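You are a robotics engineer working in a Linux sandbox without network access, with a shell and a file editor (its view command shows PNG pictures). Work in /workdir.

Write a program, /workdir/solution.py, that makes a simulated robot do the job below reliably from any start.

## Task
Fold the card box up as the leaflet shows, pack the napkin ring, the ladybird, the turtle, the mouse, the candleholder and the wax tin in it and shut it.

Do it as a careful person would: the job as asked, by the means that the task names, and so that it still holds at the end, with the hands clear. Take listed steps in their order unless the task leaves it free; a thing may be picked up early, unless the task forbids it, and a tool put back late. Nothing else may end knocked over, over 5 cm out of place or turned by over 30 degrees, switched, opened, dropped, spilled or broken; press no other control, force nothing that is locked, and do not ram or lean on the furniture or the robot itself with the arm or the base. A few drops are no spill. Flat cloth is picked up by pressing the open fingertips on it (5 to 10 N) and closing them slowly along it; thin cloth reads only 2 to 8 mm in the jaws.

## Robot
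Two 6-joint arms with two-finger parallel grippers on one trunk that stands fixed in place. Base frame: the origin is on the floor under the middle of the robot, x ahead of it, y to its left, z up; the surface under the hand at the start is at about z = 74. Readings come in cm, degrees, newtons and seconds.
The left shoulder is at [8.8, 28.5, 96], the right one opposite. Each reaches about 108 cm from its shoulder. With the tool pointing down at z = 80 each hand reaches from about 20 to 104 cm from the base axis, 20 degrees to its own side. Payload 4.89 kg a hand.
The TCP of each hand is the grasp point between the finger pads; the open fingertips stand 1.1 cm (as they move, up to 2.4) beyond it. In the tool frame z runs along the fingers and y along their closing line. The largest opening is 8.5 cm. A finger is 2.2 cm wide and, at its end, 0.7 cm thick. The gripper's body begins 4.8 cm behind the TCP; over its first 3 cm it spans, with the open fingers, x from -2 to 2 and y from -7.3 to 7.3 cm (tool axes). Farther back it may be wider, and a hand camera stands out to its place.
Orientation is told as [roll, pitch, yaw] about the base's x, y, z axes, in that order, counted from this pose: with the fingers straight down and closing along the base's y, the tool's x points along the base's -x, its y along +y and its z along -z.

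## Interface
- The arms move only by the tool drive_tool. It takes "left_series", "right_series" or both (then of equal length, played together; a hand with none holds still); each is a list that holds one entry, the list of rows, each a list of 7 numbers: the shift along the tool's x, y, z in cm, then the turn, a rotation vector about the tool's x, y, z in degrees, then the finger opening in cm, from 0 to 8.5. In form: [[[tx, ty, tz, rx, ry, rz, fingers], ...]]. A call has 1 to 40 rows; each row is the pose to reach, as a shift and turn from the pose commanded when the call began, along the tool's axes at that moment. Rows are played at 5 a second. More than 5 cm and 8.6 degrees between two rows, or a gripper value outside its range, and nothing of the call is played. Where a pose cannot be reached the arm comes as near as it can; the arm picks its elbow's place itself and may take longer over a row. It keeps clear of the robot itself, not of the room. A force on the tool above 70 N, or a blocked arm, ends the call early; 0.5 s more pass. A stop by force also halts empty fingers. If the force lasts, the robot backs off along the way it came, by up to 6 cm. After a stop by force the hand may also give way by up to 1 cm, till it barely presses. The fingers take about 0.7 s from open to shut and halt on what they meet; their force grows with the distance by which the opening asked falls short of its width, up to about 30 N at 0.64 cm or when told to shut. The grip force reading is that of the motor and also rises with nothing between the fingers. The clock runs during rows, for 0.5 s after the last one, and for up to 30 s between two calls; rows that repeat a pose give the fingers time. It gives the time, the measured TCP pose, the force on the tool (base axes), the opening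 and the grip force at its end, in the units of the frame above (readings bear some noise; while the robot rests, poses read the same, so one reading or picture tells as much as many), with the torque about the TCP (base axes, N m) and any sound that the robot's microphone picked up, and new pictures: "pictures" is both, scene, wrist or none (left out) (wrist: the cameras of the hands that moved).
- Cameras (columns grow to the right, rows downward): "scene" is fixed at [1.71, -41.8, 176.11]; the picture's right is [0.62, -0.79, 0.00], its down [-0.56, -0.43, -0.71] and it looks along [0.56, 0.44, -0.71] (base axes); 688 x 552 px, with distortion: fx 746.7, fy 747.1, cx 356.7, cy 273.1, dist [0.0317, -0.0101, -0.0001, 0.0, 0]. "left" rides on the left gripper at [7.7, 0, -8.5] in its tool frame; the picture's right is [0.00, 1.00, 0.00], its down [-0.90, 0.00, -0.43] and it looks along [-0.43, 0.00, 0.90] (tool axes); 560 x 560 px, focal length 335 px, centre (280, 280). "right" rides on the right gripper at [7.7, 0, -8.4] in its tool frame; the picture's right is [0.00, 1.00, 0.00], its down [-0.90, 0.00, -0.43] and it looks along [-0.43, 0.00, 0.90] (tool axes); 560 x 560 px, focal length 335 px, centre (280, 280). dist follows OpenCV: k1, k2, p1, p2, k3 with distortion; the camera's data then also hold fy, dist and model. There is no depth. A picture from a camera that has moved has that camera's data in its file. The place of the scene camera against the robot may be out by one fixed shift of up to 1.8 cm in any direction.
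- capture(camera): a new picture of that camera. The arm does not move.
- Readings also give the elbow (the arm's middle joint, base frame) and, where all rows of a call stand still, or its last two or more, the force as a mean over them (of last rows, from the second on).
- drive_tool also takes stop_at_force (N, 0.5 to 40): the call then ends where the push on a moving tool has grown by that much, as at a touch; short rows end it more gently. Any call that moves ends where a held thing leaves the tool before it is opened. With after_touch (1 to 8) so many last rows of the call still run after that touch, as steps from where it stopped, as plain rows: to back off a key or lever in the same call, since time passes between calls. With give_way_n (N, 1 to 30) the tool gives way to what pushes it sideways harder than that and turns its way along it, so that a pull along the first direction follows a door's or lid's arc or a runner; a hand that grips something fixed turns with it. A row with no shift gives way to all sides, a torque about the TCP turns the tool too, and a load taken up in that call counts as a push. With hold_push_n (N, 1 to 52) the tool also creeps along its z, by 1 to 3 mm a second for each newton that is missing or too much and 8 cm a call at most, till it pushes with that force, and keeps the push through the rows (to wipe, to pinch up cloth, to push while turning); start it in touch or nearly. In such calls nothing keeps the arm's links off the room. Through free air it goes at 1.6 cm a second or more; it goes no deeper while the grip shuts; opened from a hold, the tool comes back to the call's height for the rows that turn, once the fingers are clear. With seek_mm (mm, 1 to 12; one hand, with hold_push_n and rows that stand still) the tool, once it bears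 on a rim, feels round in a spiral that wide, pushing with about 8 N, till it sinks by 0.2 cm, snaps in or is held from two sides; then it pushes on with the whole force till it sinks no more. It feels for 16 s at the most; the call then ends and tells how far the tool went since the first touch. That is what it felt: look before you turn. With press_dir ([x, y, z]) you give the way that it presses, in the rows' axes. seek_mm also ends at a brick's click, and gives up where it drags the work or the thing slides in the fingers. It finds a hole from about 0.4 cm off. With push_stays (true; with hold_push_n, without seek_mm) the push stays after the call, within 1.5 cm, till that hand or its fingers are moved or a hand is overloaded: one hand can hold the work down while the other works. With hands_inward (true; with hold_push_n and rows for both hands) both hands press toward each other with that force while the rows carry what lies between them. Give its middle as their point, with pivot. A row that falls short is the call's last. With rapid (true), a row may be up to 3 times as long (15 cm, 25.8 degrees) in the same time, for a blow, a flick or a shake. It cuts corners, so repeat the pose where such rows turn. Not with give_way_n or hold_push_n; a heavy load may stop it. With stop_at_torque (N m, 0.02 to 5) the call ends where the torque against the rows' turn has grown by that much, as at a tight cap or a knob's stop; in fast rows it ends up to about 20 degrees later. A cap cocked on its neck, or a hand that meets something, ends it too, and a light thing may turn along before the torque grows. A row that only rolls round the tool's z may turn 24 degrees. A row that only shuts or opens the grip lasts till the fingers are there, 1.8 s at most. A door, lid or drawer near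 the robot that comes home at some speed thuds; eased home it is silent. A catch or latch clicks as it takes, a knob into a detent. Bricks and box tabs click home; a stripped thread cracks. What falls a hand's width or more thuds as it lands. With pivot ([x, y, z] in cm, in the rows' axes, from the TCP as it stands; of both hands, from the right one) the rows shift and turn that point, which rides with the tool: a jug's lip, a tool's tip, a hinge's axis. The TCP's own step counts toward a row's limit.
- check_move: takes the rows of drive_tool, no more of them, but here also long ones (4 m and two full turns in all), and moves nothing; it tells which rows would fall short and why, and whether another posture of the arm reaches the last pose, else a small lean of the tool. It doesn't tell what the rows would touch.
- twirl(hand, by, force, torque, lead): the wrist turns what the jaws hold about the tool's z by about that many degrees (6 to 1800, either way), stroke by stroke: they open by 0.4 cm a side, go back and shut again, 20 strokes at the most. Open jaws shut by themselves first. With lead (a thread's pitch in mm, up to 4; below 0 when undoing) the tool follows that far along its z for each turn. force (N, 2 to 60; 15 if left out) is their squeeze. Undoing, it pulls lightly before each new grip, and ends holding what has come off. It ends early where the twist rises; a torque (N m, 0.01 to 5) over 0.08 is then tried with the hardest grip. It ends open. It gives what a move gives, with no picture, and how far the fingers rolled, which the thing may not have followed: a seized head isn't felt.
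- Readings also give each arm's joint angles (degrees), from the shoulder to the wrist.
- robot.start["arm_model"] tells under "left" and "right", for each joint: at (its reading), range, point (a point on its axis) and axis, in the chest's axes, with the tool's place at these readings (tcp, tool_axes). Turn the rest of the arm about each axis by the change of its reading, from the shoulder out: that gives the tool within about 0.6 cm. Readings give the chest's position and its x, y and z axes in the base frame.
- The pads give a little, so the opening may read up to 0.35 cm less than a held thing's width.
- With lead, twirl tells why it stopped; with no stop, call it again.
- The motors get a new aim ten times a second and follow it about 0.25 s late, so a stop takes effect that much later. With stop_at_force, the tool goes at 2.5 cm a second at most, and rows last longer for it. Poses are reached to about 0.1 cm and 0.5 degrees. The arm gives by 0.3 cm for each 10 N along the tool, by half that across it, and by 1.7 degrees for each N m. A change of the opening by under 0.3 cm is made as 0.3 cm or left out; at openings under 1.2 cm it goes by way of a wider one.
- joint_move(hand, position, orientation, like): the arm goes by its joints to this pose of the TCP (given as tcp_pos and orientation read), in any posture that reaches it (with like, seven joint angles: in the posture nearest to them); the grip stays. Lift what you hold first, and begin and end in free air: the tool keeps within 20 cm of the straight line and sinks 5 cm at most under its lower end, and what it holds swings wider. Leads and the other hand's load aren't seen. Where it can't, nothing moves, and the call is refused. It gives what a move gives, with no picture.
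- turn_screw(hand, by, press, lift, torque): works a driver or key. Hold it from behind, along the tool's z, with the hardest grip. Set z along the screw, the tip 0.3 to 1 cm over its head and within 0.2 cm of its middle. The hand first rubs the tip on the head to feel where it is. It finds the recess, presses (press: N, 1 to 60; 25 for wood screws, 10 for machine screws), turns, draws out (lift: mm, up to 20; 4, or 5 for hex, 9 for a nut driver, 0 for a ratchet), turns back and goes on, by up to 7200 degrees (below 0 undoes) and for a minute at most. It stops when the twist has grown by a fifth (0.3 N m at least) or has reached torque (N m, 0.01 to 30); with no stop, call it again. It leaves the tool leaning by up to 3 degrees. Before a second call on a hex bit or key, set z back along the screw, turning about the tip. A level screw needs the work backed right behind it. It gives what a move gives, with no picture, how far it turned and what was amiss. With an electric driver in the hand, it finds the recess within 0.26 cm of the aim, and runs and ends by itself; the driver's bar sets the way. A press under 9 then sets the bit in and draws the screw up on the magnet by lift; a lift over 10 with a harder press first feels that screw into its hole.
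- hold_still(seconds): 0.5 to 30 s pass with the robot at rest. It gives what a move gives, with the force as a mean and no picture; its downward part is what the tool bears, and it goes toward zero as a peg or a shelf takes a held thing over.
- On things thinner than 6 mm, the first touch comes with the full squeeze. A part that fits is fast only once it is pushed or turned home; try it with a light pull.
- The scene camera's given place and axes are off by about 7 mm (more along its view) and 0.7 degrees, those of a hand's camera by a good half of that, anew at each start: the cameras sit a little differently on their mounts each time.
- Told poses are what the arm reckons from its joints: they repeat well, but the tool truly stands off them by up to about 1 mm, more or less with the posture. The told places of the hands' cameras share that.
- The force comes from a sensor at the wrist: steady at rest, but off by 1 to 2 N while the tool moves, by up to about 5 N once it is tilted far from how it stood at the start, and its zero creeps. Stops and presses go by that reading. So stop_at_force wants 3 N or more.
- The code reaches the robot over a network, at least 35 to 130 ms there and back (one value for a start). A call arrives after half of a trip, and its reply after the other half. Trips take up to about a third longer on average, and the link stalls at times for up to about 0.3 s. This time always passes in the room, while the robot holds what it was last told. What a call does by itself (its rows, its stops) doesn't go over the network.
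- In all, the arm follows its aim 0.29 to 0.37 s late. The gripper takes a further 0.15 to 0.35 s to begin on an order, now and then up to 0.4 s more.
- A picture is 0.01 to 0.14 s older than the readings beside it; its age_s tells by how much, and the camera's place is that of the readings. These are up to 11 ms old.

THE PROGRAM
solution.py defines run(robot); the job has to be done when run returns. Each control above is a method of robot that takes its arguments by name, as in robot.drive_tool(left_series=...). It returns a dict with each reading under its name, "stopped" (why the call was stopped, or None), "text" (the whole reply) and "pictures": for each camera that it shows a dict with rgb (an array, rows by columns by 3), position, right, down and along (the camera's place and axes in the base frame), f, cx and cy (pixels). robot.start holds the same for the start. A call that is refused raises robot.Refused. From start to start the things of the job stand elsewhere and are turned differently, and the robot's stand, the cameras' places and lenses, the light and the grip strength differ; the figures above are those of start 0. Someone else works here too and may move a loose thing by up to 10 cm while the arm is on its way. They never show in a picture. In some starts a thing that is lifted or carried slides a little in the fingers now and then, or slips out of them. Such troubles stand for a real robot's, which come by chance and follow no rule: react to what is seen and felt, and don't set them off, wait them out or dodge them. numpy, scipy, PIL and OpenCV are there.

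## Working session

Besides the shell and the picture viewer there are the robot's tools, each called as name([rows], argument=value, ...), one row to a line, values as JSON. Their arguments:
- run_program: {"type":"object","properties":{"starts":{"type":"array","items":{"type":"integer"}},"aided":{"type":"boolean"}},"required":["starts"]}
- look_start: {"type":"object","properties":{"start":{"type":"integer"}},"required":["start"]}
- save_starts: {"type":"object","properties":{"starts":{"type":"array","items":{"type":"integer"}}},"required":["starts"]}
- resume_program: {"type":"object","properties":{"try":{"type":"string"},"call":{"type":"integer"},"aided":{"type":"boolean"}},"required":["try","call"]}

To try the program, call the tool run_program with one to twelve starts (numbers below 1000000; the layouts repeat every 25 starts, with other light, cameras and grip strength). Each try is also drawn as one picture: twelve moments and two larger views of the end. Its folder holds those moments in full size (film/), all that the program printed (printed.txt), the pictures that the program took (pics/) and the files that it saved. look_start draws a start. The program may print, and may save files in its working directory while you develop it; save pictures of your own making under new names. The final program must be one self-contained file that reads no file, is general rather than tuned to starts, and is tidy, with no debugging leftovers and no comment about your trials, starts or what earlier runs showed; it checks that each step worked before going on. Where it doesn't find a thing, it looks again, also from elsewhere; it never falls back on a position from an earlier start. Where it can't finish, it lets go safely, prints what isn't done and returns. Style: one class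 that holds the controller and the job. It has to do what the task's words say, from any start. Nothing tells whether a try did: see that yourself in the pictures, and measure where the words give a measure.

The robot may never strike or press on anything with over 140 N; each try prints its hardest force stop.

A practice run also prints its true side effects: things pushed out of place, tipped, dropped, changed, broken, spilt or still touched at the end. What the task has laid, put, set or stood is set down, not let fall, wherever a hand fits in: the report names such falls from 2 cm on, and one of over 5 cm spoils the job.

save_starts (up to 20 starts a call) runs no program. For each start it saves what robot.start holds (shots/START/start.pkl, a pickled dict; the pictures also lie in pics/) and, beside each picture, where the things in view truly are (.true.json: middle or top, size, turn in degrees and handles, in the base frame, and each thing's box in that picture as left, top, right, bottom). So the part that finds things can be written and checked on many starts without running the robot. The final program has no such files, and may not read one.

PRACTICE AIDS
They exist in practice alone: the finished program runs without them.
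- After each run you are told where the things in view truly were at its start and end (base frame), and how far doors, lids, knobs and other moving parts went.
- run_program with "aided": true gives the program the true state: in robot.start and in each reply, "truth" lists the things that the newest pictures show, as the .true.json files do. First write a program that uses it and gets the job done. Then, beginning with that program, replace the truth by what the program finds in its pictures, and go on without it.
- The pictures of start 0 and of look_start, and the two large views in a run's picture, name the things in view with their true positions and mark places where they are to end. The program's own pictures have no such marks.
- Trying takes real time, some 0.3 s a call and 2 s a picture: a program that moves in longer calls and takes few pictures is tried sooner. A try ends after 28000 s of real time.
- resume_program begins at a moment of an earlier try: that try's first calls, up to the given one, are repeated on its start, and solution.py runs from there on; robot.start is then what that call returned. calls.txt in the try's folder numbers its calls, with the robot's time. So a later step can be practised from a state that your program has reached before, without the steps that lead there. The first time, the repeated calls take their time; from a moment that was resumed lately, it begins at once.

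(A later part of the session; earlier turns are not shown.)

```bash
cd /workdir && wc -l src/*.py && cat mk && cat src/a_head.py src/b_motion.py
```

```text
  167 src/a_head.py
  199 src/b_motion.py
  349 src/c_vision.py
  142 src/d_plan.py
   86 src/dev.py
  297 src/e_fold.py
  210 src/f_pack.py
   69 src/g_job.py
 1519 total
#!/bin/bash
# ./mk            final program
# ./mk dev VERBOSE STOP [rundir call]
cd /workdir; cat src/[a-g]_*.py > solution.py
if [ "$1" = dev ]; then
  R=None; [ -n "$4" ] && R="('$4', $5)"
  printf "\nVERBOSE = ${2:-0}\nSTOP = \"${3}\"\nRESUME = $R\nTRIES = ${TRIES:-6}\n" >> solution.py; cat src/dev.py >> solution.py
fi
[ -n "$EXP" ] && cat $EXP >> solution.py
python3 -m py_compile solution.py && wc -l solution.py
"""Folds a flat mailer box, packs six small things in it and shuts the lid.

Units are cm, degrees, newtons and seconds. The box frame has its origin on the table under the
middle of the box floor, v toward the lid, u across it (away from the robot) and z up. A hand's
pose is seven numbers: TCP x, y, z, yaw, the lean of its body toward x and y, and the opening.
A step that does not go as planned raises RuntimeError and is tried again after a fresh look.
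"""
import re
from contextlib import suppress
from functools import partial
from itertools import product

import cv2
import numpy as np
from scipy import ndimage
from scipy.optimize import least_squares
from scipy.spatial.distance import cdist
from scipy.spatial.transform import Rotation

HANDS = ("left", "right")
UP = np.array([0.0, 0.0, 1.0])
TOOL_DOWN = np.diag([-1.0, 1.0, -1.0])
TRIES = 9
OPEN = 8.5
REACH = 80.6  # longest span from shoulder to wrist that is used
CARD = 0.3
WALL = 5.15  # height of the rolled front wall

# Panel: parent, a point of its hinge, the way from the hinge to its free edge, its flat outline.
PANELS = {
    "floor": (None, None, None, [(-9.15, -8.65), (9.15, -8.65), (9.15, 8.65), (-9.15, 8.65)]),
    "front": ("floor", (0, -8.65), (0, -1), [(-9.2, -8.65), (9.2, -8.65), (9.2, -13.47), (-9.2, -13.47)]),
    "rim": ("front", (0, -13.47), (0, -1), [(-8.95, -13.47), (8.95, -13.47), (8.95, -14.16), (-8.95, -14.16)]),
    "inner": ("rim", (0, -14.16), (0, -1), [
        (-8.95, -14.16), (-8.6, -18.9), (-6.6, -18.9), (-6.6, -19.2), (-3.2, -19.2), (-3.2, -18.9),
        (3.2, -18.9), (3.2, -19.2), (6.6, -19.2), (6.6, -18.9), (8.6, -18.9), (8.95, -14.16)]),
    "back": ("floor", (0, 8.65), (0, 1), [(-9.2, 8.65), (9.2, 8.65), (9.2, 13.47), (-9.2, 13.47)]),
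    "lid": ("back", (0, 13.47), (0, 1), [(-8.7, 13.47), (8.7, 13.47), (8.7, 29.76), (-8.7, 29.76)]),
    "flap": ("lid", (0, 29.76), (0, 1), [(-8.28, 29.76), (8.28, 29.76), (7.1, 33.75), (-7.1, 33.75)]),
}
LID = ["back", "lid", "flap"]
SIDES = {"near": -1, "far": 1}
for side, sign in SIDES.items():
    for part, parent, hinge, way, corners in (
        ("side", "floor", (9.15, 0), (1, 0), [(9.15, -8.32), (13.98, -8.32), (13.98, 8.32), (9.15, 8.32)]),
        ("front ear", side + " side", (0, -8.32), (0, -1),
         [(9.5, -8.32), (9.5, -14.42), (12.8, -14.42), (13.8, -12.4), (13.8, -8.32)]),
        ("back ear", side + " side", (0, 8.32), (0, 1),
         [(9.5, 8.32), (9.5, 13.85), (12.8, 13.85), (13.8, 11.8), (13.8, 8.32)]),
        ("wing", "lid", (8.7, 0), (1, 0), [(8.7, 14.0), (9.4, 14.1), (10.2, 14.6), (11.1, 15.5), (11.9, 16.8),
                                           (12.75, 18.3), (12.75, 27.5), (8.7, 29.13)]),
    ):
        PANELS[f"{side} {part}"] = (parent, (hinge[0] * sign, hinge[1]), (way[0] * sign, way[1]),
                                    [(u * sign, v) for u, v in corners])

# Things in packing order. Seen from above each is a shape of one colour with the half axes "body",
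# between the heights "levels". "size" is its whole length and its gripped width. "slot" is its
# place in the box: u, v and the yaw of its long axis.
THINGS = {
    "napkin ring": dict(colour="polished", shape="ring", body=(2.15, 2.15), levels=[2.0], size=(4.3, 4.1),
                        slot=(5.6, -2.7, 0)),
    "ladybird": dict(colour="red", shape="oval", body=(2.3, 1.5), levels=[0.9], size=(5.8, 3.0),
                     slot=(-4.6, 4.3, 90)),
    "turtle": dict(colour="lime", shape="oval", body=(2.5, 1.6), levels=[0.9], size=(5.9, 3.3),
                   slot=(0.9, 3.6, 90)),
    "mouse": dict(colour="silver", shape="oval", body=(2.25, 1.45), levels=[1.0], size=(5.9, 3.1),
                  slot=(-0.4, -3.4, 90)),
    "candleholder": dict(colour="brass", shape="hexagon", body=(2.1, 2.1), levels=[0.1, 1.9], size=(4.2, 3.6),
                         slot=(5.5, 3.4, 0)),
    "wax tin": dict(colour="blue", shape="disc", body=(2.2, 2.2), levels=[0.1, 1.9], size=(4.4, 4.4),
                    slot=(-5.4, -2.7, 0)),
}

# What each stage of the work needs, in the box frame. Rectangles (half width, first v, last v) give
# the box's "body" and what must be "clear" of other things. "rests" must lie over the table. The
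# flap edge "brink" must overhang the table's edge or leave a fingertip room on the table. "keys"
# are the hands' farthest poses (hand, u, v, z, yaw, lean, toward).
STAGES = {
    "tray": dict(body=[(14.2, -14.6, 29.5), (9.1, -19.4, 34)],
                 clear=[(14.6, -15, 34.5), (9.6, -20, 0), (18, -1, 6), (3, -23.5, 0)],
                 rests=[(-8.2, -9), (0, -22), (16.5, 2.5), (0, 27)], brink=(-14, 2.5),
                 keys=[("left", 15.9, 2.5, 0, -90, 0, 0), ("right", 0, -5, 5, 0, 0, 0),
                       ("right", 13, -11, 1, 0, 18, -150)]),
    "lid": dict(body=[(9.6, -9.1, 14), (13, 14, 34)],
                clear=[(12.3, -12, 12), (17, 12, 38)],
                rests=[(-8.2, -9), (-7, 29), (15.5, 23.5), (0, 35.5)], brink=(-12.75, 23.5),
                keys=[("left", 14.7, 23.5, 0, -90, 0, 0), ("right", 2, 19, 0.6, 0, 35, -90),
                      ("right", 5.5, 3.4, 0.8, 0, 4, -145)]),
}


def spin(vector):
    """The rotation matrix of a rotation vector in degrees."""
    return cv2.Rodrigues(np.radians(np.asarray(vector, float)))[0]


def unit(degrees):
    return np.array([np.cos(np.radians(degrees)), np.sin(np.radians(degrees))])


def bearing(vector):
    return float(np.degrees(np.arctan2(vector[1], vector[0])))


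def wrap(degrees, period=360):
    return (degrees + period / 2) % period - period / 2


def to_world(place, points):
    """Plane points given in the frame of place (x, y, yaw), in the base frame."""
    c, s = unit(place[2])
    return np.asarray(points, float) @ np.array([[c, s], [-s, c]]) + place[:2]


def to_local(place, points):
    c, s = unit(place[2])
    return (np.asarray(points, float) - place[:2]) @ np.array([[c, -s], [s, c]])


def gap(points, half_x, half_y):
    """Signed distances of points from a rectangle round the origin."""
    beyond = np.abs(points) - [half_x, half_y]
    return np.linalg.norm(np.maximum(beyond, 0), axis=-1) + np.minimum(beyond.max(-1), 0)


def sample(image, pixels):
    pixels = pixels.astype(np.float32)
    return cv2.remap(image.astype(np.float32), pixels[..., 0], pixels[..., 1], cv2.INTER_LINEAR)


def filled(mask):
    """A mask with each of its patches grown to its convex hull."""
    result = np.zeros(mask.shape, np.uint8)
    for contour in cv2.findContours(mask.astype(np.uint8), cv2.RETR_EXTERNAL, cv2.CHAIN_APPROX_SIMPLE)[0]:
        cv2.fillConvexPoly(result, cv2.convexHull(contour), 1)
    return result > 0


def attitude(pose):
    """The tool's axes at a pose."""
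    return spin([-pose[5], pose[4], 0]) @ spin(UP * pose[3]) @ TOOL_DOWN


def finger_reach(jaw):
    """How far the fingertips stand beyond the TCP at an opening."""
    return np.interp(jaw, [0, 2, 4, 6, 7.5, OPEN], [2.42, 2.38, 2.2, 1.86, 1.46, 1.1])


def fingertip(pose):
    return pose[:3] + attitude(pose)[:, 2] * finger_reach(pose[6])


def posed(tip, yaw=0, lean=(0, 0), jaw=0, across=0):
    """The pose that has at tip the point of the fingertips `across` along their closing line."""
    pose = np.r_[0.0, 0.0, 0.0, yaw, lean, jaw]
    pose[:3] = tip - attitude(pose) @ [0, across, finger_reach(jaw)]
    return pose


def shifted(pose, by):
    return pose + np.r_[by, 0, 0, 0, 0]


def opened(pose, jaw):
    return np.r_[pose[:6], jaw]


class BoxPacker:
    """The controller of both arms and the job."""

    def __init__(self, robot):
        self.robot = robot
        self.reply = robot.start
        self.arms = robot.start["arm_model"]
        self.aim = {hand: self.measured(hand, 0) for hand in HANDS}
        self.zero = {hand: np.zeros(3) for hand in HANDS}
        self.mount = {hand: np.zeros(6) for hand in HANDS}
        self.cast = dict.fromkeys(HANDS, (-0.29, -0.22))  # the table's green as each camera shows it
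        self.sounds = ""
        self.carried = None  # the hand that holds a thing, the thing, and the pose at which it took it
        self.table = 74.0
        self.outline = None  # the table top's least and greatest x and y
        self.clutter = self.tall = np.zeros((0, 2))
        self.box = np.zeros(3)  # x, y, yaw
        self.fold = dict.fromkeys(PANELS, 0.0)
        self.stage = None
        self.attempt = 0  # how often the present step has gone wrong
        self.things = {}  # name: x, y, yaw
        self.dropped = {}  # name: last known place of a thing that has slipped out and may lie any way up
        self.packed = []

    # ------------------------------------------------------------------ arms

    def measured(self, hand, near_yaw):
        axes = Rotation.from_euler("xyz", self.reply[hand + "_orientation"], degrees=True).as_matrix() @ TOOL_DOWN
        back = -axes[:, 2]
        lean = unit(bearing(back)) * np.degrees(np.arctan2(np.hypot(*back[:2]), back[2]))
        yaw = bearing(-spin([lean[1], -lean[0], 0]) @ axes[:, 0])
        width = np.clip(self.reply[hand + "_width"], 0, OPEN)
        return np.r_[self.reply[hand + "_tcp_pos"], near_yaw + wrap(yaw - near_yaw), lean, width]

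    def tare(self, hand):
        self.zero[hand] = np.array(self.reply[hand + "_force"], float)

    def force(self, hand):
        return np.array(self.reply[hand + "_force"], float) - self.zero[hand]

    def give(self, hand, force):
        """How far the arm, as it stands, yields to a force on the tool."""
        arm, angles = self.arms[hand], self.reply[hand + "_joint angles"]
        axes, origin, lines = np.eye(3), np.zeros(3), []
        for joint in (0, 1, 3, 4, 5, 6):
            axis, point = np.array(arm["axis"][joint]), np.array(arm["point"][joint])
            lines.append((axes @ axis, axes @ point + origin))
            turn = spin(axis * (angles[joint] - arm["at"][joint]))
            origin, axes = origin + axes @ (point - turn @ point), axes @ turn
        tcp = axes @ arm["tcp"] + origin
        levers = np.array([np.cross(axis, tcp - point) for axis, point in lines]).T / 100
        along = attitude(self.aim[hand])[:, 2]
        joints = (levers * [0.036, 0.033, 0.025, 0.16, 0.15, 0.15]) @ levers.T
        return (joints + 0.0158 * np.eye(3) + 0.013 * np.outer(along, along)) @ force

    def shoulder(self, hand):
        return np.add(self.arms[hand]["point"][0], self.reply["chest position"])

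    def wrist(self, hand, pose):
        """The wrist's joints, from the tool to the forearm, and its roll at a pose."""
        axes = attitude(pose)
        last = pose[:3] - 24.21 * axes[:, 2]
        way = (last - self.shoulder(hand))[:2]
        offset = 13.4 if hand == "right" else -13.4
        heading = bearing(way) - np.degrees(np.arcsin(offset / np.linalg.norm(way)))
        normal = np.r_[unit(heading + 90), 0]
        link = np.cross(axes[:, 2], normal)
        link /= np.linalg.norm(link)
        plain = pose[3] - heading
        return [last, last - 10 * link, last - 10 * link - offset * normal], plain + wrap(bearing(-link @ axes) - plain)

    def posture(self, hand, pose):
        """The span from shoulder to forearm's end and the wrist's roll that a pose takes."""
        joints, roll = self.wrist(hand, pose)
        return np.linalg.norm(joints[-1] - self.shoulder(hand)), roll

    def reaches(self, hand, pose, spare=0.0):
        span, roll = self.posture(hand, pose)
        return span <= REACH - spare and abs(roll) <= 171

    def leaned(self, hand, pose, spare=0.0):
        """The pose, leaned about the fingertips toward the shoulder as far as the reach asks for."""
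        tip = fingertip(pose)
        home = unit(bearing(self.shoulder(hand) - tip))
        for extra in range(50):
            trial = posed(tip, pose[3], pose[4:6] + home * extra, pose[6])
            if self.posture(hand, trial)[0] <= REACH - spare:
                break
        return trial

    def drive(self, hands, rows, **options):
        """One call of drive_tool. Gives the reason if it was stopped."""
        series = {}
        for i, hand in enumerate(hands):
            axes = attitude(self.aim[hand])
            series[hand + "_series"] = [[[
                *(axes.T @ (pose[:3] - self.aim[hand][:3])).tolist(),
                *Rotation.from_matrix(axes.T @ attitude(pose)).as_rotvec(degrees=True).tolist(),
                float(np.clip(pose[6], 0, OPEN))] for pose in rows[:, i]]]
        self.reply = self.robot.drive_tool(**series, pictures="none", **options)
        self.sounds += "".join(line for line in self.reply["text"].splitlines() if line.startswith("heard"))
        stopped = self.reply["stopped"]
        for hand in HANDS:
            if hand in hands:
                self.aim[hand] = rows[-1, hands.index(hand)].copy()
            reached = self.measured(hand, self.aim[hand][3])
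            slack = 0.9 + 0.05 * np.linalg.norm(self.reply[hand + "_force"])
            short = hand in hands and np.linalg.norm(reached[:3] - self.aim[hand][:3]) > slack
            if short or self.reply["stopped"]:  # a stop resets what both hands are told
                self.aim[hand][:6] = reached[:6]
                stopped = stopped or f"the {hand} hand fell short"
        return stopped

    def play(self, paths, step=4.0, swing=7.5, guard=None):
        """Moves hands together through lists of poses. With guard, tells whether a touch ended it."""
        hands = list(paths)
        still = {hand: pose.copy() for hand, pose in self.aim.items() if hand not in hands}
        marks = np.array([[self.aim[hand], *paths[hand]] for hand in hands]).swapaxes(0, 1)
        rows = []
        for start, end in zip(marks, marks[1:]):
            change = end - start
            length = np.linalg.norm(change[:, :3], axis=1).max() / step
            angle = (np.abs(change[:, 3]) + np.linalg.norm(change[:, 4:6], axis=1)).max() / swing
            rows.extend(np.linspace(start, end, int(max(length, angle, 0.5) + 0.999) + 1)[1:])
        rows = np.array(rows)
        while len(rows):
            stopped = self.drive(hands, rows[:40], **({"stop_at_force": guard} if guard else {}))
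            if not stopped:
                rows = rows[40:]
            elif "left the tool" in stopped and not self.carried:
                # Open fingers that come off the card can be taken for losing a held thing.
                rows = rows[min(int((re.findall(r"row (\d+)", stopped) or [40])[0]), len(rows)) - 1:]
                rest = {hand: [pose] * len(rows) for hand, pose in still.items()}
                return self.play({**rest, **dict(zip(hands, rows.swapaxes(0, 1)))}, step, swing, guard)
            elif guard and "left the tool" not in stopped and "fell short" not in stopped:
                return True
            else:
                raise RuntimeError(stopped)
        return False

    def go(self, hand, *poses, **options):
        return self.play({hand: poses}, **options)

    def grip(self, hand, jaw):
        self.go(hand, *[opened(self.aim[hand], jaw)] * 4)
        return self.reply[hand + "_width"]

    def wait(self, seconds):
        self.reply = self.robot.hold_still(seconds=seconds)

    def raised(self, hand, pose, height):
        """The pose with the fingertips at least this high over the table."""
        return self.leaned(hand, shifted(pose, UP * max(0, self.table + height - fingertip(pose)[2])))

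    def ascent(self, hand, height):
        """Poses that first take a hand's push off, so that nothing is dragged, and then raise it."""
        slack = np.r_[self.reply[hand + "_tcp_pos"], self.aim[hand][3:]]
        return [slack, self.raised(hand, slack, height)]

    def travel(self, hand, goal, height=9.0):
        """Goes up, across at a safe height and down to the goal."""
        ascent, last = self.ascent(hand, height), self.raised(hand, goal, height)
        between = [self.leaned(hand, pose) for pose in np.linspace(ascent[-1], last, 4)[1:-1]]
        self.go(hand, *ascent, *between, last, goal, goal)
        self.aim[hand][:3] = self.reply[hand + "_tcp_pos"]  # rows are relative, so small errors would add up

    def park(self, hand):
        spot = np.r_[self.shoulder(hand)[:2] + (54, 14 if hand == "left" else 6), self.table + 24]
        self.travel(hand, posed(spot, jaw=OPEN), 16)

    def at(self, u, v, z, yaw=0, lean=0, toward=0, jaw=0, across=0, box=None):
        """A pose given in the box frame; the hand's body leans toward that bearing."""
        box = self.box if box is None else box
        tip = np.r_[to_world(box, (u, v)), self.table + z]
        return posed(tip, yaw + box[2], lean * unit(toward + box[2]), jaw, across)

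    def along(self, u, v, z):
        """A direction or force given in the box frame."""
        return spin(UP * self.box[2]) @ [u, v, z]

    def approach(self, hand, contact, height=9.0):
        """Brings the fingers' lowest corner to just over the height of contact. Gives the touching pose."""
        axes = attitude(contact)
        contact = shifted(contact, UP * (1.1 * abs(axes[2, 0]) + (0.65 + contact[6] / 2) * abs(axes[2, 1])))
        self.travel(hand, self.raised(hand, contact, fingertip(contact)[2] - self.table + 6), height)
        if self.go(hand, shifted(contact, UP * 0.6), guard=6):
            raise RuntimeError("something is under the fingers")
        self.tare(hand)
        return contact

    def press(self, hand, contact, push, against=(0, 0)):
        """Presses the box down, braced against the sideways push that the other hand will give."""
        self.go(hand, contact, shifted(contact, -self.give(hand, self.along(*against, push))), step=0.4)
        if self.force(hand)[2] < 0.55 * push:
            raise RuntimeError("the holding hand does not bear on the box")

    def hold(self, hand, contact, push=33, against=(0, 0), height=9.0):
        self.press(hand, self.approach(hand, contact, height), push, against)
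```

```bash
cd /workdir && cat src/c_vision.py
```

```text
    # ------------------------------------------------------------------ pictures

    def snap(self, hand):
        """Takes a picture with a hand's camera (fingers open) and sorts its pixels by colour."""
        return self.sorted_view(hand, self.robot.capture(camera=hand)["pictures"][hand])

    def sorted_view(self, hand, picture):
        rgb = cv2.GaussianBlur(picture["rgb"].astype(np.float32), (0, 0), 0.7) + 2
        logs = np.log(cv2.GaussianBlur(rgb, (0, 0), 1.2))
        hue = logs[..., ::2] - logs[..., 1:2]
        seen = np.zeros(hue.shape[:2], bool)
        seen[2:322, 2:-2] = seen[2:470, 185:375] = True  # what the fingers leave free
        lit = seen & (logs.max(2) > np.log(25))
        greens = hue[lit & (abs(hue[..., 0] + 0.29) < 0.21) & (abs(hue[..., 1] + 0.22) < 0.25)]
        if len(greens) > 8000:
            for radius in (0.3, 0.1, 0.05):
                self.cast[hand] = np.median(greens[np.linalg.norm(greens - self.cast[hand], axis=1) < radius], axis=0)
        cast = self.cast[hand]
        red, blue = np.moveaxis(hue - cast, 2, 0)
        colours = dict(
            table=np.hypot(red, blue) < 0.13,
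            card=np.hypot(red - 0.49, (blue + 0.15) * 0.9) < 0.17,
            silver=(abs(red - 0.24) < 0.15) & (abs(blue - 0.16) < 0.12),
            brass=filled(((blue < -0.36) & (red > 0.14) | (rgb[..., :2].min(2) > 240)) & lit),
            lime=(blue < -0.25) & (red < 0.12),
            blue=filled((blue > 0.27) & (red < 0.22) & lit),
            red=(red > 0.75) & (blue > -0.25))
        colours["brass"] &= ~colours["lime"]
        colours["polished"] = colours["silver"] & (rgb[..., 2] > 1.1 * cv2.blur(rgb[..., 2], (15, 15)))
        return dict({name: mask & lit for name, mask in colours.items()}, hand=hand, seen=seen,
                    warmth=rgb[..., 0] - np.exp(cast[0] - cast[1] + 0.34) * rgb[..., 2],
                    position=np.array(picture["position"], float), focal=picture["f"],
                    axes=np.array([picture["right"], picture["down"], picture["along"]], float).T,
                    centre=np.array([picture["cx"], picture["cy"]]) - 0.5)

    def view_from(self, hand, pose, height=16):
        self.travel(hand, self.leaned(hand, opened(pose, OPEN)), height)
        self.go(hand, self.aim[hand])
        return self.snap(hand)

    def project(self, view, points, mounts=None):
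        mount = (mounts or self.mount)[view["hand"]]
        local = (points - view["position"] - view["axes"] @ mount[:3]) @ view["axes"] @ spin(mount[3:])
        return view["centre"] + view["focal"] * local[..., :2] / np.maximum(local[..., 2:], 1)

    def grid(self, z, step, low=(40, -70), high=(125, 85)):
        x, y = np.meshgrid(np.arange(low[0], high[0], step), np.arange(low[1], high[1], step), indexing="ij")
        return np.dstack([x, y, np.full(x.shape, self.table + z)])

    def overhead(self, views, colour, grid):
        """Where any of the views shows a colour, drawn on a level grid."""
        return np.max([sample(view[colour], self.project(view, grid)) for view in views], axis=0)

    # ------------------------------------------------------------------ seeing the box

    def frames(self, box, fold, table=None):
        """For each panel the rotation and shift that take its flat outline to the base frame."""
        frames = {}
        for name, (parent, hinge, way, _) in PANELS.items():
            if parent is None:
                frames[name] = spin(UP * box[2]), np.r_[box[:2], (table or self.table) + CARD / 2]
            else:
                axes, origin = frames[parent]
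                turn, point = spin(np.array([way[1], -way[0], 0]) * fold[name]), np.r_[hinge, 0.0]
                frames[name] = axes @ turn, origin + axes @ (point - turn @ point)
        return frames

    @staticmethod
    def faces(frames):
        return [np.array([(u, v, z) for u, v in PANELS[name][3]]) @ axes.T + origin
                for name, (axes, origin) in frames.items() for z in (-CARD / 2, CARD / 2)]

    def silhouette(self, view, frames):
        mask = np.zeros(view["seen"].shape, np.uint8)
        for face in self.faces(frames):
            cv2.fillPoly(mask, [np.round(self.project(view, face) * 16).astype(np.int32)], 1, shift=4)
        return mask

    def match_edges(self, view, frames, span):
        """Pairs points of the model's silhouette with card edges up to span pixels away.

        Gives the pairs of each panel and the number of points that the picture contradicts.
        """
        mask = self.silhouette(view, frames)
        ground = view["table"] | view["silver"]
        steps = np.arange(-span - 3, span + 3.1, 0.5)
        pairs, clashes = [], 0
        for name, (axes, origin) in frames.items():
            corners = np.array([(u, v, 0.0) for u, v in PANELS[name][3]])
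            edges = [(a, b - a, np.linalg.norm(b - a)) for a, b in zip(corners, np.roll(corners, -1, 0))]
            marks = [(a + way * t / length, way / length) for a, way, length in edges if length > 1
                     for t in np.linspace(0.45, length - 0.45, int(length / 0.7))]
            points, ways = map(np.array, zip(*marks))
            world = points @ axes.T + origin
            pixels = self.project(view, world)
            tangents = self.project(view, world + 0.1 * ways @ axes.T) - pixels
            normals = tangents[:, ::-1] * [1, -1] / (np.linalg.norm(tangents, axis=1, keepdims=True) + 1e-9)

            def profile(image, offsets):
                return sample(image, pixels[:, None] + normals[:, None] * np.array(offsets)[:, None])

            normals *= np.where(np.diff(profile(mask, [-5, 5])) > 0, -1, 1)
            outward = ((self.project(view, world + 0.1 * axes[:, 2]) - pixels) * normals).sum(1)
            points[:, 2] = np.sign(outward) * CARD / 2
            pixels = self.project(view, points @ axes.T + origin)
            usable = ((profile(mask, [1.8, 5, 8]).max(1) < 0.5) & (profile(mask, [-2, -5]).min(1) > 0.5)
                      & (profile(view["seen"], [-6, 6]).min(1) > 0.99))
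            warmth, card, bare = (profile(image, steps) for image in (view["warmth"], view["card"], ground))
            crossing = (warmth[:, 6:-7] > 0) & (warmth[:, 7:-6] <= 0) & (card[:, :-13] > 0.5) & (bare[:, 13:] > 0.5)
            hit = usable & crossing.any(1)
            index = np.where(crossing, abs(steps[6:-7]), np.inf).argmin(1)[:, None] + 6
            before, after = np.take_along_axis(warmth, index, 1), np.take_along_axis(warmth, index + 1, 1)
            offsets = steps[index] + 0.5 * before / np.maximum(before - after, 1e-6)
            pairs.append((name, points[hit], (pixels + normals * offsets)[hit], normals[hit]))
            wrong = (profile(view["table"], [-5, -3]).min(1) > 0.5) | (profile(view["card"], [3, 5]).min(1) > 0.5)
            clashes += int((usable & ~hit & wrong).sum())
        return pairs, clashes

    def fit_box(self, views, spans=(8, 4, 3), unsure=(), table_spread=None):
        """Fits the box's place and its folds to the views; with table_spread also cameras and table."""
        names = [name for name in PANELS if abs(self.fold[name]) > 5 or name in unsure]
        prior = np.r_[self.box, [self.fold[name] for name in names]]
        spread = np.r_[50, 50, 200, [12 if name in unsure else 2 for name in names]]
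        if table_spread:
            prior, spread = np.r_[prior, np.zeros(12), self.table], np.r_[spread, np.full(12, 0.3), table_spread]

        def unpack(x):
            fold = {**self.fold, **dict(zip(names, x[3:]))}
            mounts = dict(zip(HANDS, x[-13:-1].reshape(2, 6))) if table_spread else self.mount
            return fold, mounts, self.frames(x[:3], fold, x[-1] if table_spread else None)

        def misses(x):
            _, mounts, frames = unpack(x)
            result = []
            for view, (pairs, _) in zip(views, matches):
                world = np.vstack([points @ frames[name][0].T + frames[name][1] for name, points, _, _ in pairs])
                pixels, normals = (np.vstack([pair[i] for pair in pairs]) for i in (2, 3))
                result.append(((self.project(view, world, mounts) - pixels) * normals).sum(1))
            return np.concatenate(result)

        x = prior
        for span in spans:
            _, self.mount, frames = unpack(x)
            matches = [self.match_edges(view, frames, span) for view in views]
            x = least_squares(lambda x: np.r_[misses(x), 2 * (x - prior) / spread], x, loss="soft_l1").x
        errors = np.abs(misses(x))
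        good = int((errors < 2.2).sum())
        bad = len(errors) - good + sum(clashes for _, clashes in matches)
        if good < 30 or bad > 0.25 * good:
            raise RuntimeError("the box does not look as expected")
        self.box, (self.fold, self.mount, _) = x[:3], unpack(x)
        if table_spread:
            self.table = x[-1]

    def guess_folds(self, views, names, options):
        """Sets folds to the angles, of the options given, that explain the views; the first are expected."""
        def mismatch(angles):
            frames = self.frames(self.box, {**self.fold, **dict(zip(names, angles))})
            return sum(np.where(self.silhouette(view, frames), view["table"] | view["silver"], view["card"]).sum()
                       for view in views) - 150 * (angles is options[0])
        self.fold.update(zip(names, map(float, min(options, key=mismatch))))

    def guess_lid(self, views):
        """Looks how far the lid is over: shut, nearly shut or standing open."""
        options = [(88, lid, 87) for lid in (92, 88, 84, 80)]
        options += [(back, lid, 60) for back in range(22, 89, 11) for lid in range(0, 71, 7)]
        self.guess_folds(views, LID, options)

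    def search_box(self, views, yaws):
        """Finds the box anywhere on the table, at one of these yaws."""
        step, half = 0.5, 72
        grid = self.grid(CARD, step)
        evidence = np.pad(self.overhead(views, "card", grid) - self.overhead(views, "table", grid), half)
        best = -np.inf
        for yaw in yaws:
            shape = np.zeros((2 * half + 1,) * 2, np.float32)
            for face in self.faces(self.frames((0, 0, yaw), self.fold)):
                cv2.fillPoly(shape, [np.round(face[:, 1::-1] / step + half).astype(np.int32)], 1)
            scores = cv2.matchTemplate(evidence, 2 * shape - cv2.dilate(shape, np.ones((7, 7))), cv2.TM_CCORR)
            if scores.max() > best:
                best = scores.max()
                self.box = np.r_[grid[np.unravel_index(scores.argmax(), scores.shape)][:2], yaw]

    def relocate(self, views):
        """Finds the box after it has moved. Once the lid is raised, that may stand anywhere up to shut."""
        yaws = self.box[2] + np.arange(-45, 46, 3)
        if self.fold["back"] < 5:
            self.search_box(views, yaws)
            return self.fit_box(views, (14, 8, 4, 3))
        for back, lid in ((22, 0), (33, 55), (55, 55), (88, 92)):
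            self.fold.update(back=back, lid=lid)
            self.search_box(views, yaws)
            self.guess_lid(views)
            with suppress(RuntimeError):
                return self.fit_box(views, (14, 8, 4, 3), unsure=LID)
        raise RuntimeError("the box is not found")

    def inspect(self, hand, u, v, yaw, expect=None, height=23):
        """Looks at the box from above and refits it. expect: the panels just folded and their angles."""
        view = self.view_from(hand, self.at(u, v, height, yaw, jaw=OPEN), 9)
        for name, angle in (expect or {}).items():
            others = range(-40 if name.endswith("ear") else 0, 111, 10)
            self.guess_folds([view], [name], [[option] for option in (angle, *others)])
        self.fit_box([view], unsure=expect or ())
        return view

    # ------------------------------------------------------------------ seeing the table and the things

    def find(self, name, view, near=None, within=3.0, floor=0.0):
        """The best match of a thing in a view, anywhere or near a point: its score and (x, y, yaw)."""
        thing = THINGS[name]
        (length, width), shape = thing["body"], thing["shape"]
        step = 0.25 if near is None else 0.1
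        bounds = () if near is None else (near[:2] - within - 3.6, near[:2] + within + 3.6)
        grids = [self.grid(floor + level, step, *bounds) for level in thing["levels"]]
        own = np.min([self.overhead([view], thing["colour"], grid) for grid in grids], axis=0)
        crowded = 1 - np.max([self.overhead([view], "table", grid) + self.overhead([view], "card", grid)
                              for grid in grids], axis=0)
        if shape == "ring" and near is not None:  # from close by its rim is thin
            own = cv2.dilate(own, np.ones((3, 3)))
        half = int(3.6 / step)
        offsets = np.moveaxis(np.mgrid[-half:half + 1, -half:half + 1], 0, 2) * step
        centres = grids[0][half:-half, half:-half, :2]
        taken = np.zeros(centres.shape[:2])
        for other, place in self.things.items():
            if other != name:
                taken += np.linalg.norm(centres - place[:2], axis=2) < 2.0

        def mean(image, weights):
            return cv2.matchTemplate(image, (weights / weights.sum()).astype(np.float32), cv2.TM_CCORR)

        best = -np.inf, None
        for yaw in np.arange(0, {"oval": 180, "hexagon": 60}.get(shape, 1), 15 if near is None else 3):
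            x, y = np.moveaxis(to_local((0, 0, yaw), offsets), 2, 0)
            radius = np.hypot(x * width / length, y)
            if shape == "hexagon":
                radius *= np.cos(np.radians(wrap(np.degrees(np.arctan2(y, x)) - 90, 60))) / np.cos(np.pi / 6)
            body = np.clip((width - radius) / step + 0.5, 0, 1)
            scores = -taken - 0.5 * mean(own, abs(radius - width - 0.5) < 0.5)
            scores -= 0.7 * mean(crowded, abs(radius - width - 0.75) < 0.25)
            if shape == "ring":
                body *= np.clip((radius - width + 0.45) / step + 0.5, 0, 1)
                scores -= mean(own, radius < 0.6 * width)
            scores += mean(own, body)
            if scores.max() > best[0]:
                best = scores.max(), np.r_[centres[np.unravel_index(scores.argmax(), scores.shape)], yaw]
        if best[0] < 0.55 and name in self.dropped:
            region = (self.dropped[name], 20) if near is None else (near, within)
            return max([best, *self.lumps(name, view, *region, floor)], key=lambda match: match[0])
        return best

    def lumps(self, name, view, near, within, floor):
        """Matches for a thing that has tumbled: patches of its size that are nothing else that is known."""
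        step = 0.15
        grid = self.grid(floor + 1.0, step, near[:2] - within - 4, near[:2] + within + 4)
        seen, table, card = (self.overhead([view], colour, grid) for colour in ("seen", "table", "card"))
        labels, count = ndimage.label(ndimage.binary_opening(seen - table - card > 0.5, np.ones((5, 5))))
        others = self.thing_points(self.things.keys() - {name})
        for points in (grid[labels == label][:, :2] for label in range(1, count + 1)):
            middle = points.mean(0)
            spreads, axes = np.linalg.eigh(np.cov(points.T))
            width, length = 4 * np.sqrt(spreads)
            if (1.3 < width < 5.5 and 3.4 < length < 7.5 and np.abs(middle - near[:2]).max() < within
                    and np.linalg.norm(others - middle, axis=1).min(initial=9) > 1.0):
                yield 0.7 - 0.005 * np.linalg.norm(middle - near[:2]), np.r_[middle, bearing(axes[:, 1])]

    def find_things(self, views):
        """Finds the things that are not packed; one that is not seen is forgotten."""
        self.dropped = {name: self.things.get(name, place) for name, place in self.dropped.items()}
        self.things = {name: self.things[name] for name in self.packed}
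        # The mouse's grey is the least telling colour, so it is matched when the rest is known.
        for name in sorted(THINGS.keys() - self.things.keys(), key=lambda n: (n == "mouse", n in self.dropped, n)):
            found = [self.find(name, view) for view in views]
            middle = np.median([place[:2] for place in self.things.values()] or [self.box[:2]], axis=0)
            score, place = max(found, key=lambda match: match[0] - 0.004 * np.linalg.norm(match[1][:2] - middle))
            if score > 0.55:
                self.things[name] = place
                if self.fold["inner"] > 80 and self.floor_under(place):
                    self.packed.append(name)

    def map_table(self, views):
        """Notes the table top's outline and whatever else stands on it."""
        step = 0.5
        grid = self.grid(0, step)
        frames = self.frames(self.box, self.fold)
        for view in views:
            view["beside"] = view["seen"] & (cv2.dilate(self.silhouette(view, frames), np.ones((13, 13))) == 0)
        bare = self.overhead(views, "table", grid) > 0.5
        top = grid[ndimage.binary_dilation(ndimage.binary_erosion(bare, np.ones((7, 7))), np.ones((9, 9)))][:, :2]
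        self.outline = np.array([top.min(0), top.max(0)])
        covered = (self.overhead(views, "beside", grid) > 0.99) & ~bare & (self.inside_table(grid[..., :2]) > 2)
        for place in self.things.values():
            covered &= np.linalg.norm(grid[..., :2] - place[:2], axis=2) > 3.6
        covered = ndimage.binary_opening(covered, np.ones((3, 3)))
        labels, _ = ndimage.label(covered)
        large = covered & (np.bincount(labels.ravel())[labels] * step ** 2 > 250)
        self.clutter = grid[::2, ::2, :2][covered[::2, ::2]]
        self.tall = grid[::2, ::2, :2][large[::2, ::2]]

    def inside_table(self, points):
        """How far points lie inside the table's edges."""
        return -gap(points - self.outline.mean(0), *np.ptp(self.outline, axis=0) / 2)

    def high_views(self, aside=0.0):
        """Pictures of the whole table from both hands; from other places if a step keeps going wrong."""
        for hand in HANDS:
            self.go(hand, *self.ascent(hand, 16))
        views = []
        aside += (0, 0, 6, -6)[self.attempt % 4]
        for x, lean in ((80, -12), (66, 0)):
            goals = {hand: posed(np.r_[x, y + aside, self.table + 37], lean=(lean, 0), jaw=OPEN)
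                     for hand, y in zip(HANDS, (24, -18))}
            self.play({hand: [self.leaned(hand, goal)] * 2 for hand, goal in goals.items()})
            views += [self.snap(hand) for hand in HANDS]
        return views

    def survey(self):
        """Finds the box, the things and the free table anew."""
        views = self.high_views()
        try:
            self.fit_box(views)
        except RuntimeError:
            self.relocate(views)
        self.find_things(views)
        for aside in (-12, 10):
            if len(self.things) < len(THINGS):
                views += self.high_views(aside)
                self.find_things(views)
        self.map_table(views)

    def calibrate(self):
        """Fits the cameras' mounts to the flat blank and feels for the table's height."""
        views = self.high_views()
        self.search_box(views, range(-180, 180, 3))
        self.fit_box(views, (14, 8, 4, 3), table_spread=2.0)
        x, y = min(self.box[0], 76), self.box[1]
        for hand, other, stops in (("right", "left", ((-16, 0), (-12, 80))), ("left", "right", ((8, -75), (4, 70)))):
            self.park(other)
            for aside, yaw in stops:
                views.append(self.view_from(hand, posed(np.r_[x - 2, y + aside, self.table + 24], yaw, jaw=OPEN)))
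        self.fit_box(views, table_spread=2.0)
        over = self.leaned("left", posed(np.r_[self.box[:2], self.table + 2]))
        self.travel("left", over)
        if not self.go("left", shifted(over, -3.5 * UP), step=0.15, guard=4):
            raise RuntimeError("the table is not felt")
        self.table = fingertip(self.measured("left", 0))[2] - CARD
        views.append(self.view_from("left", posed(np.r_[x, y + 4, self.table + 26], jaw=OPEN)))
        self.fit_box(views, table_spread=0.01)
```

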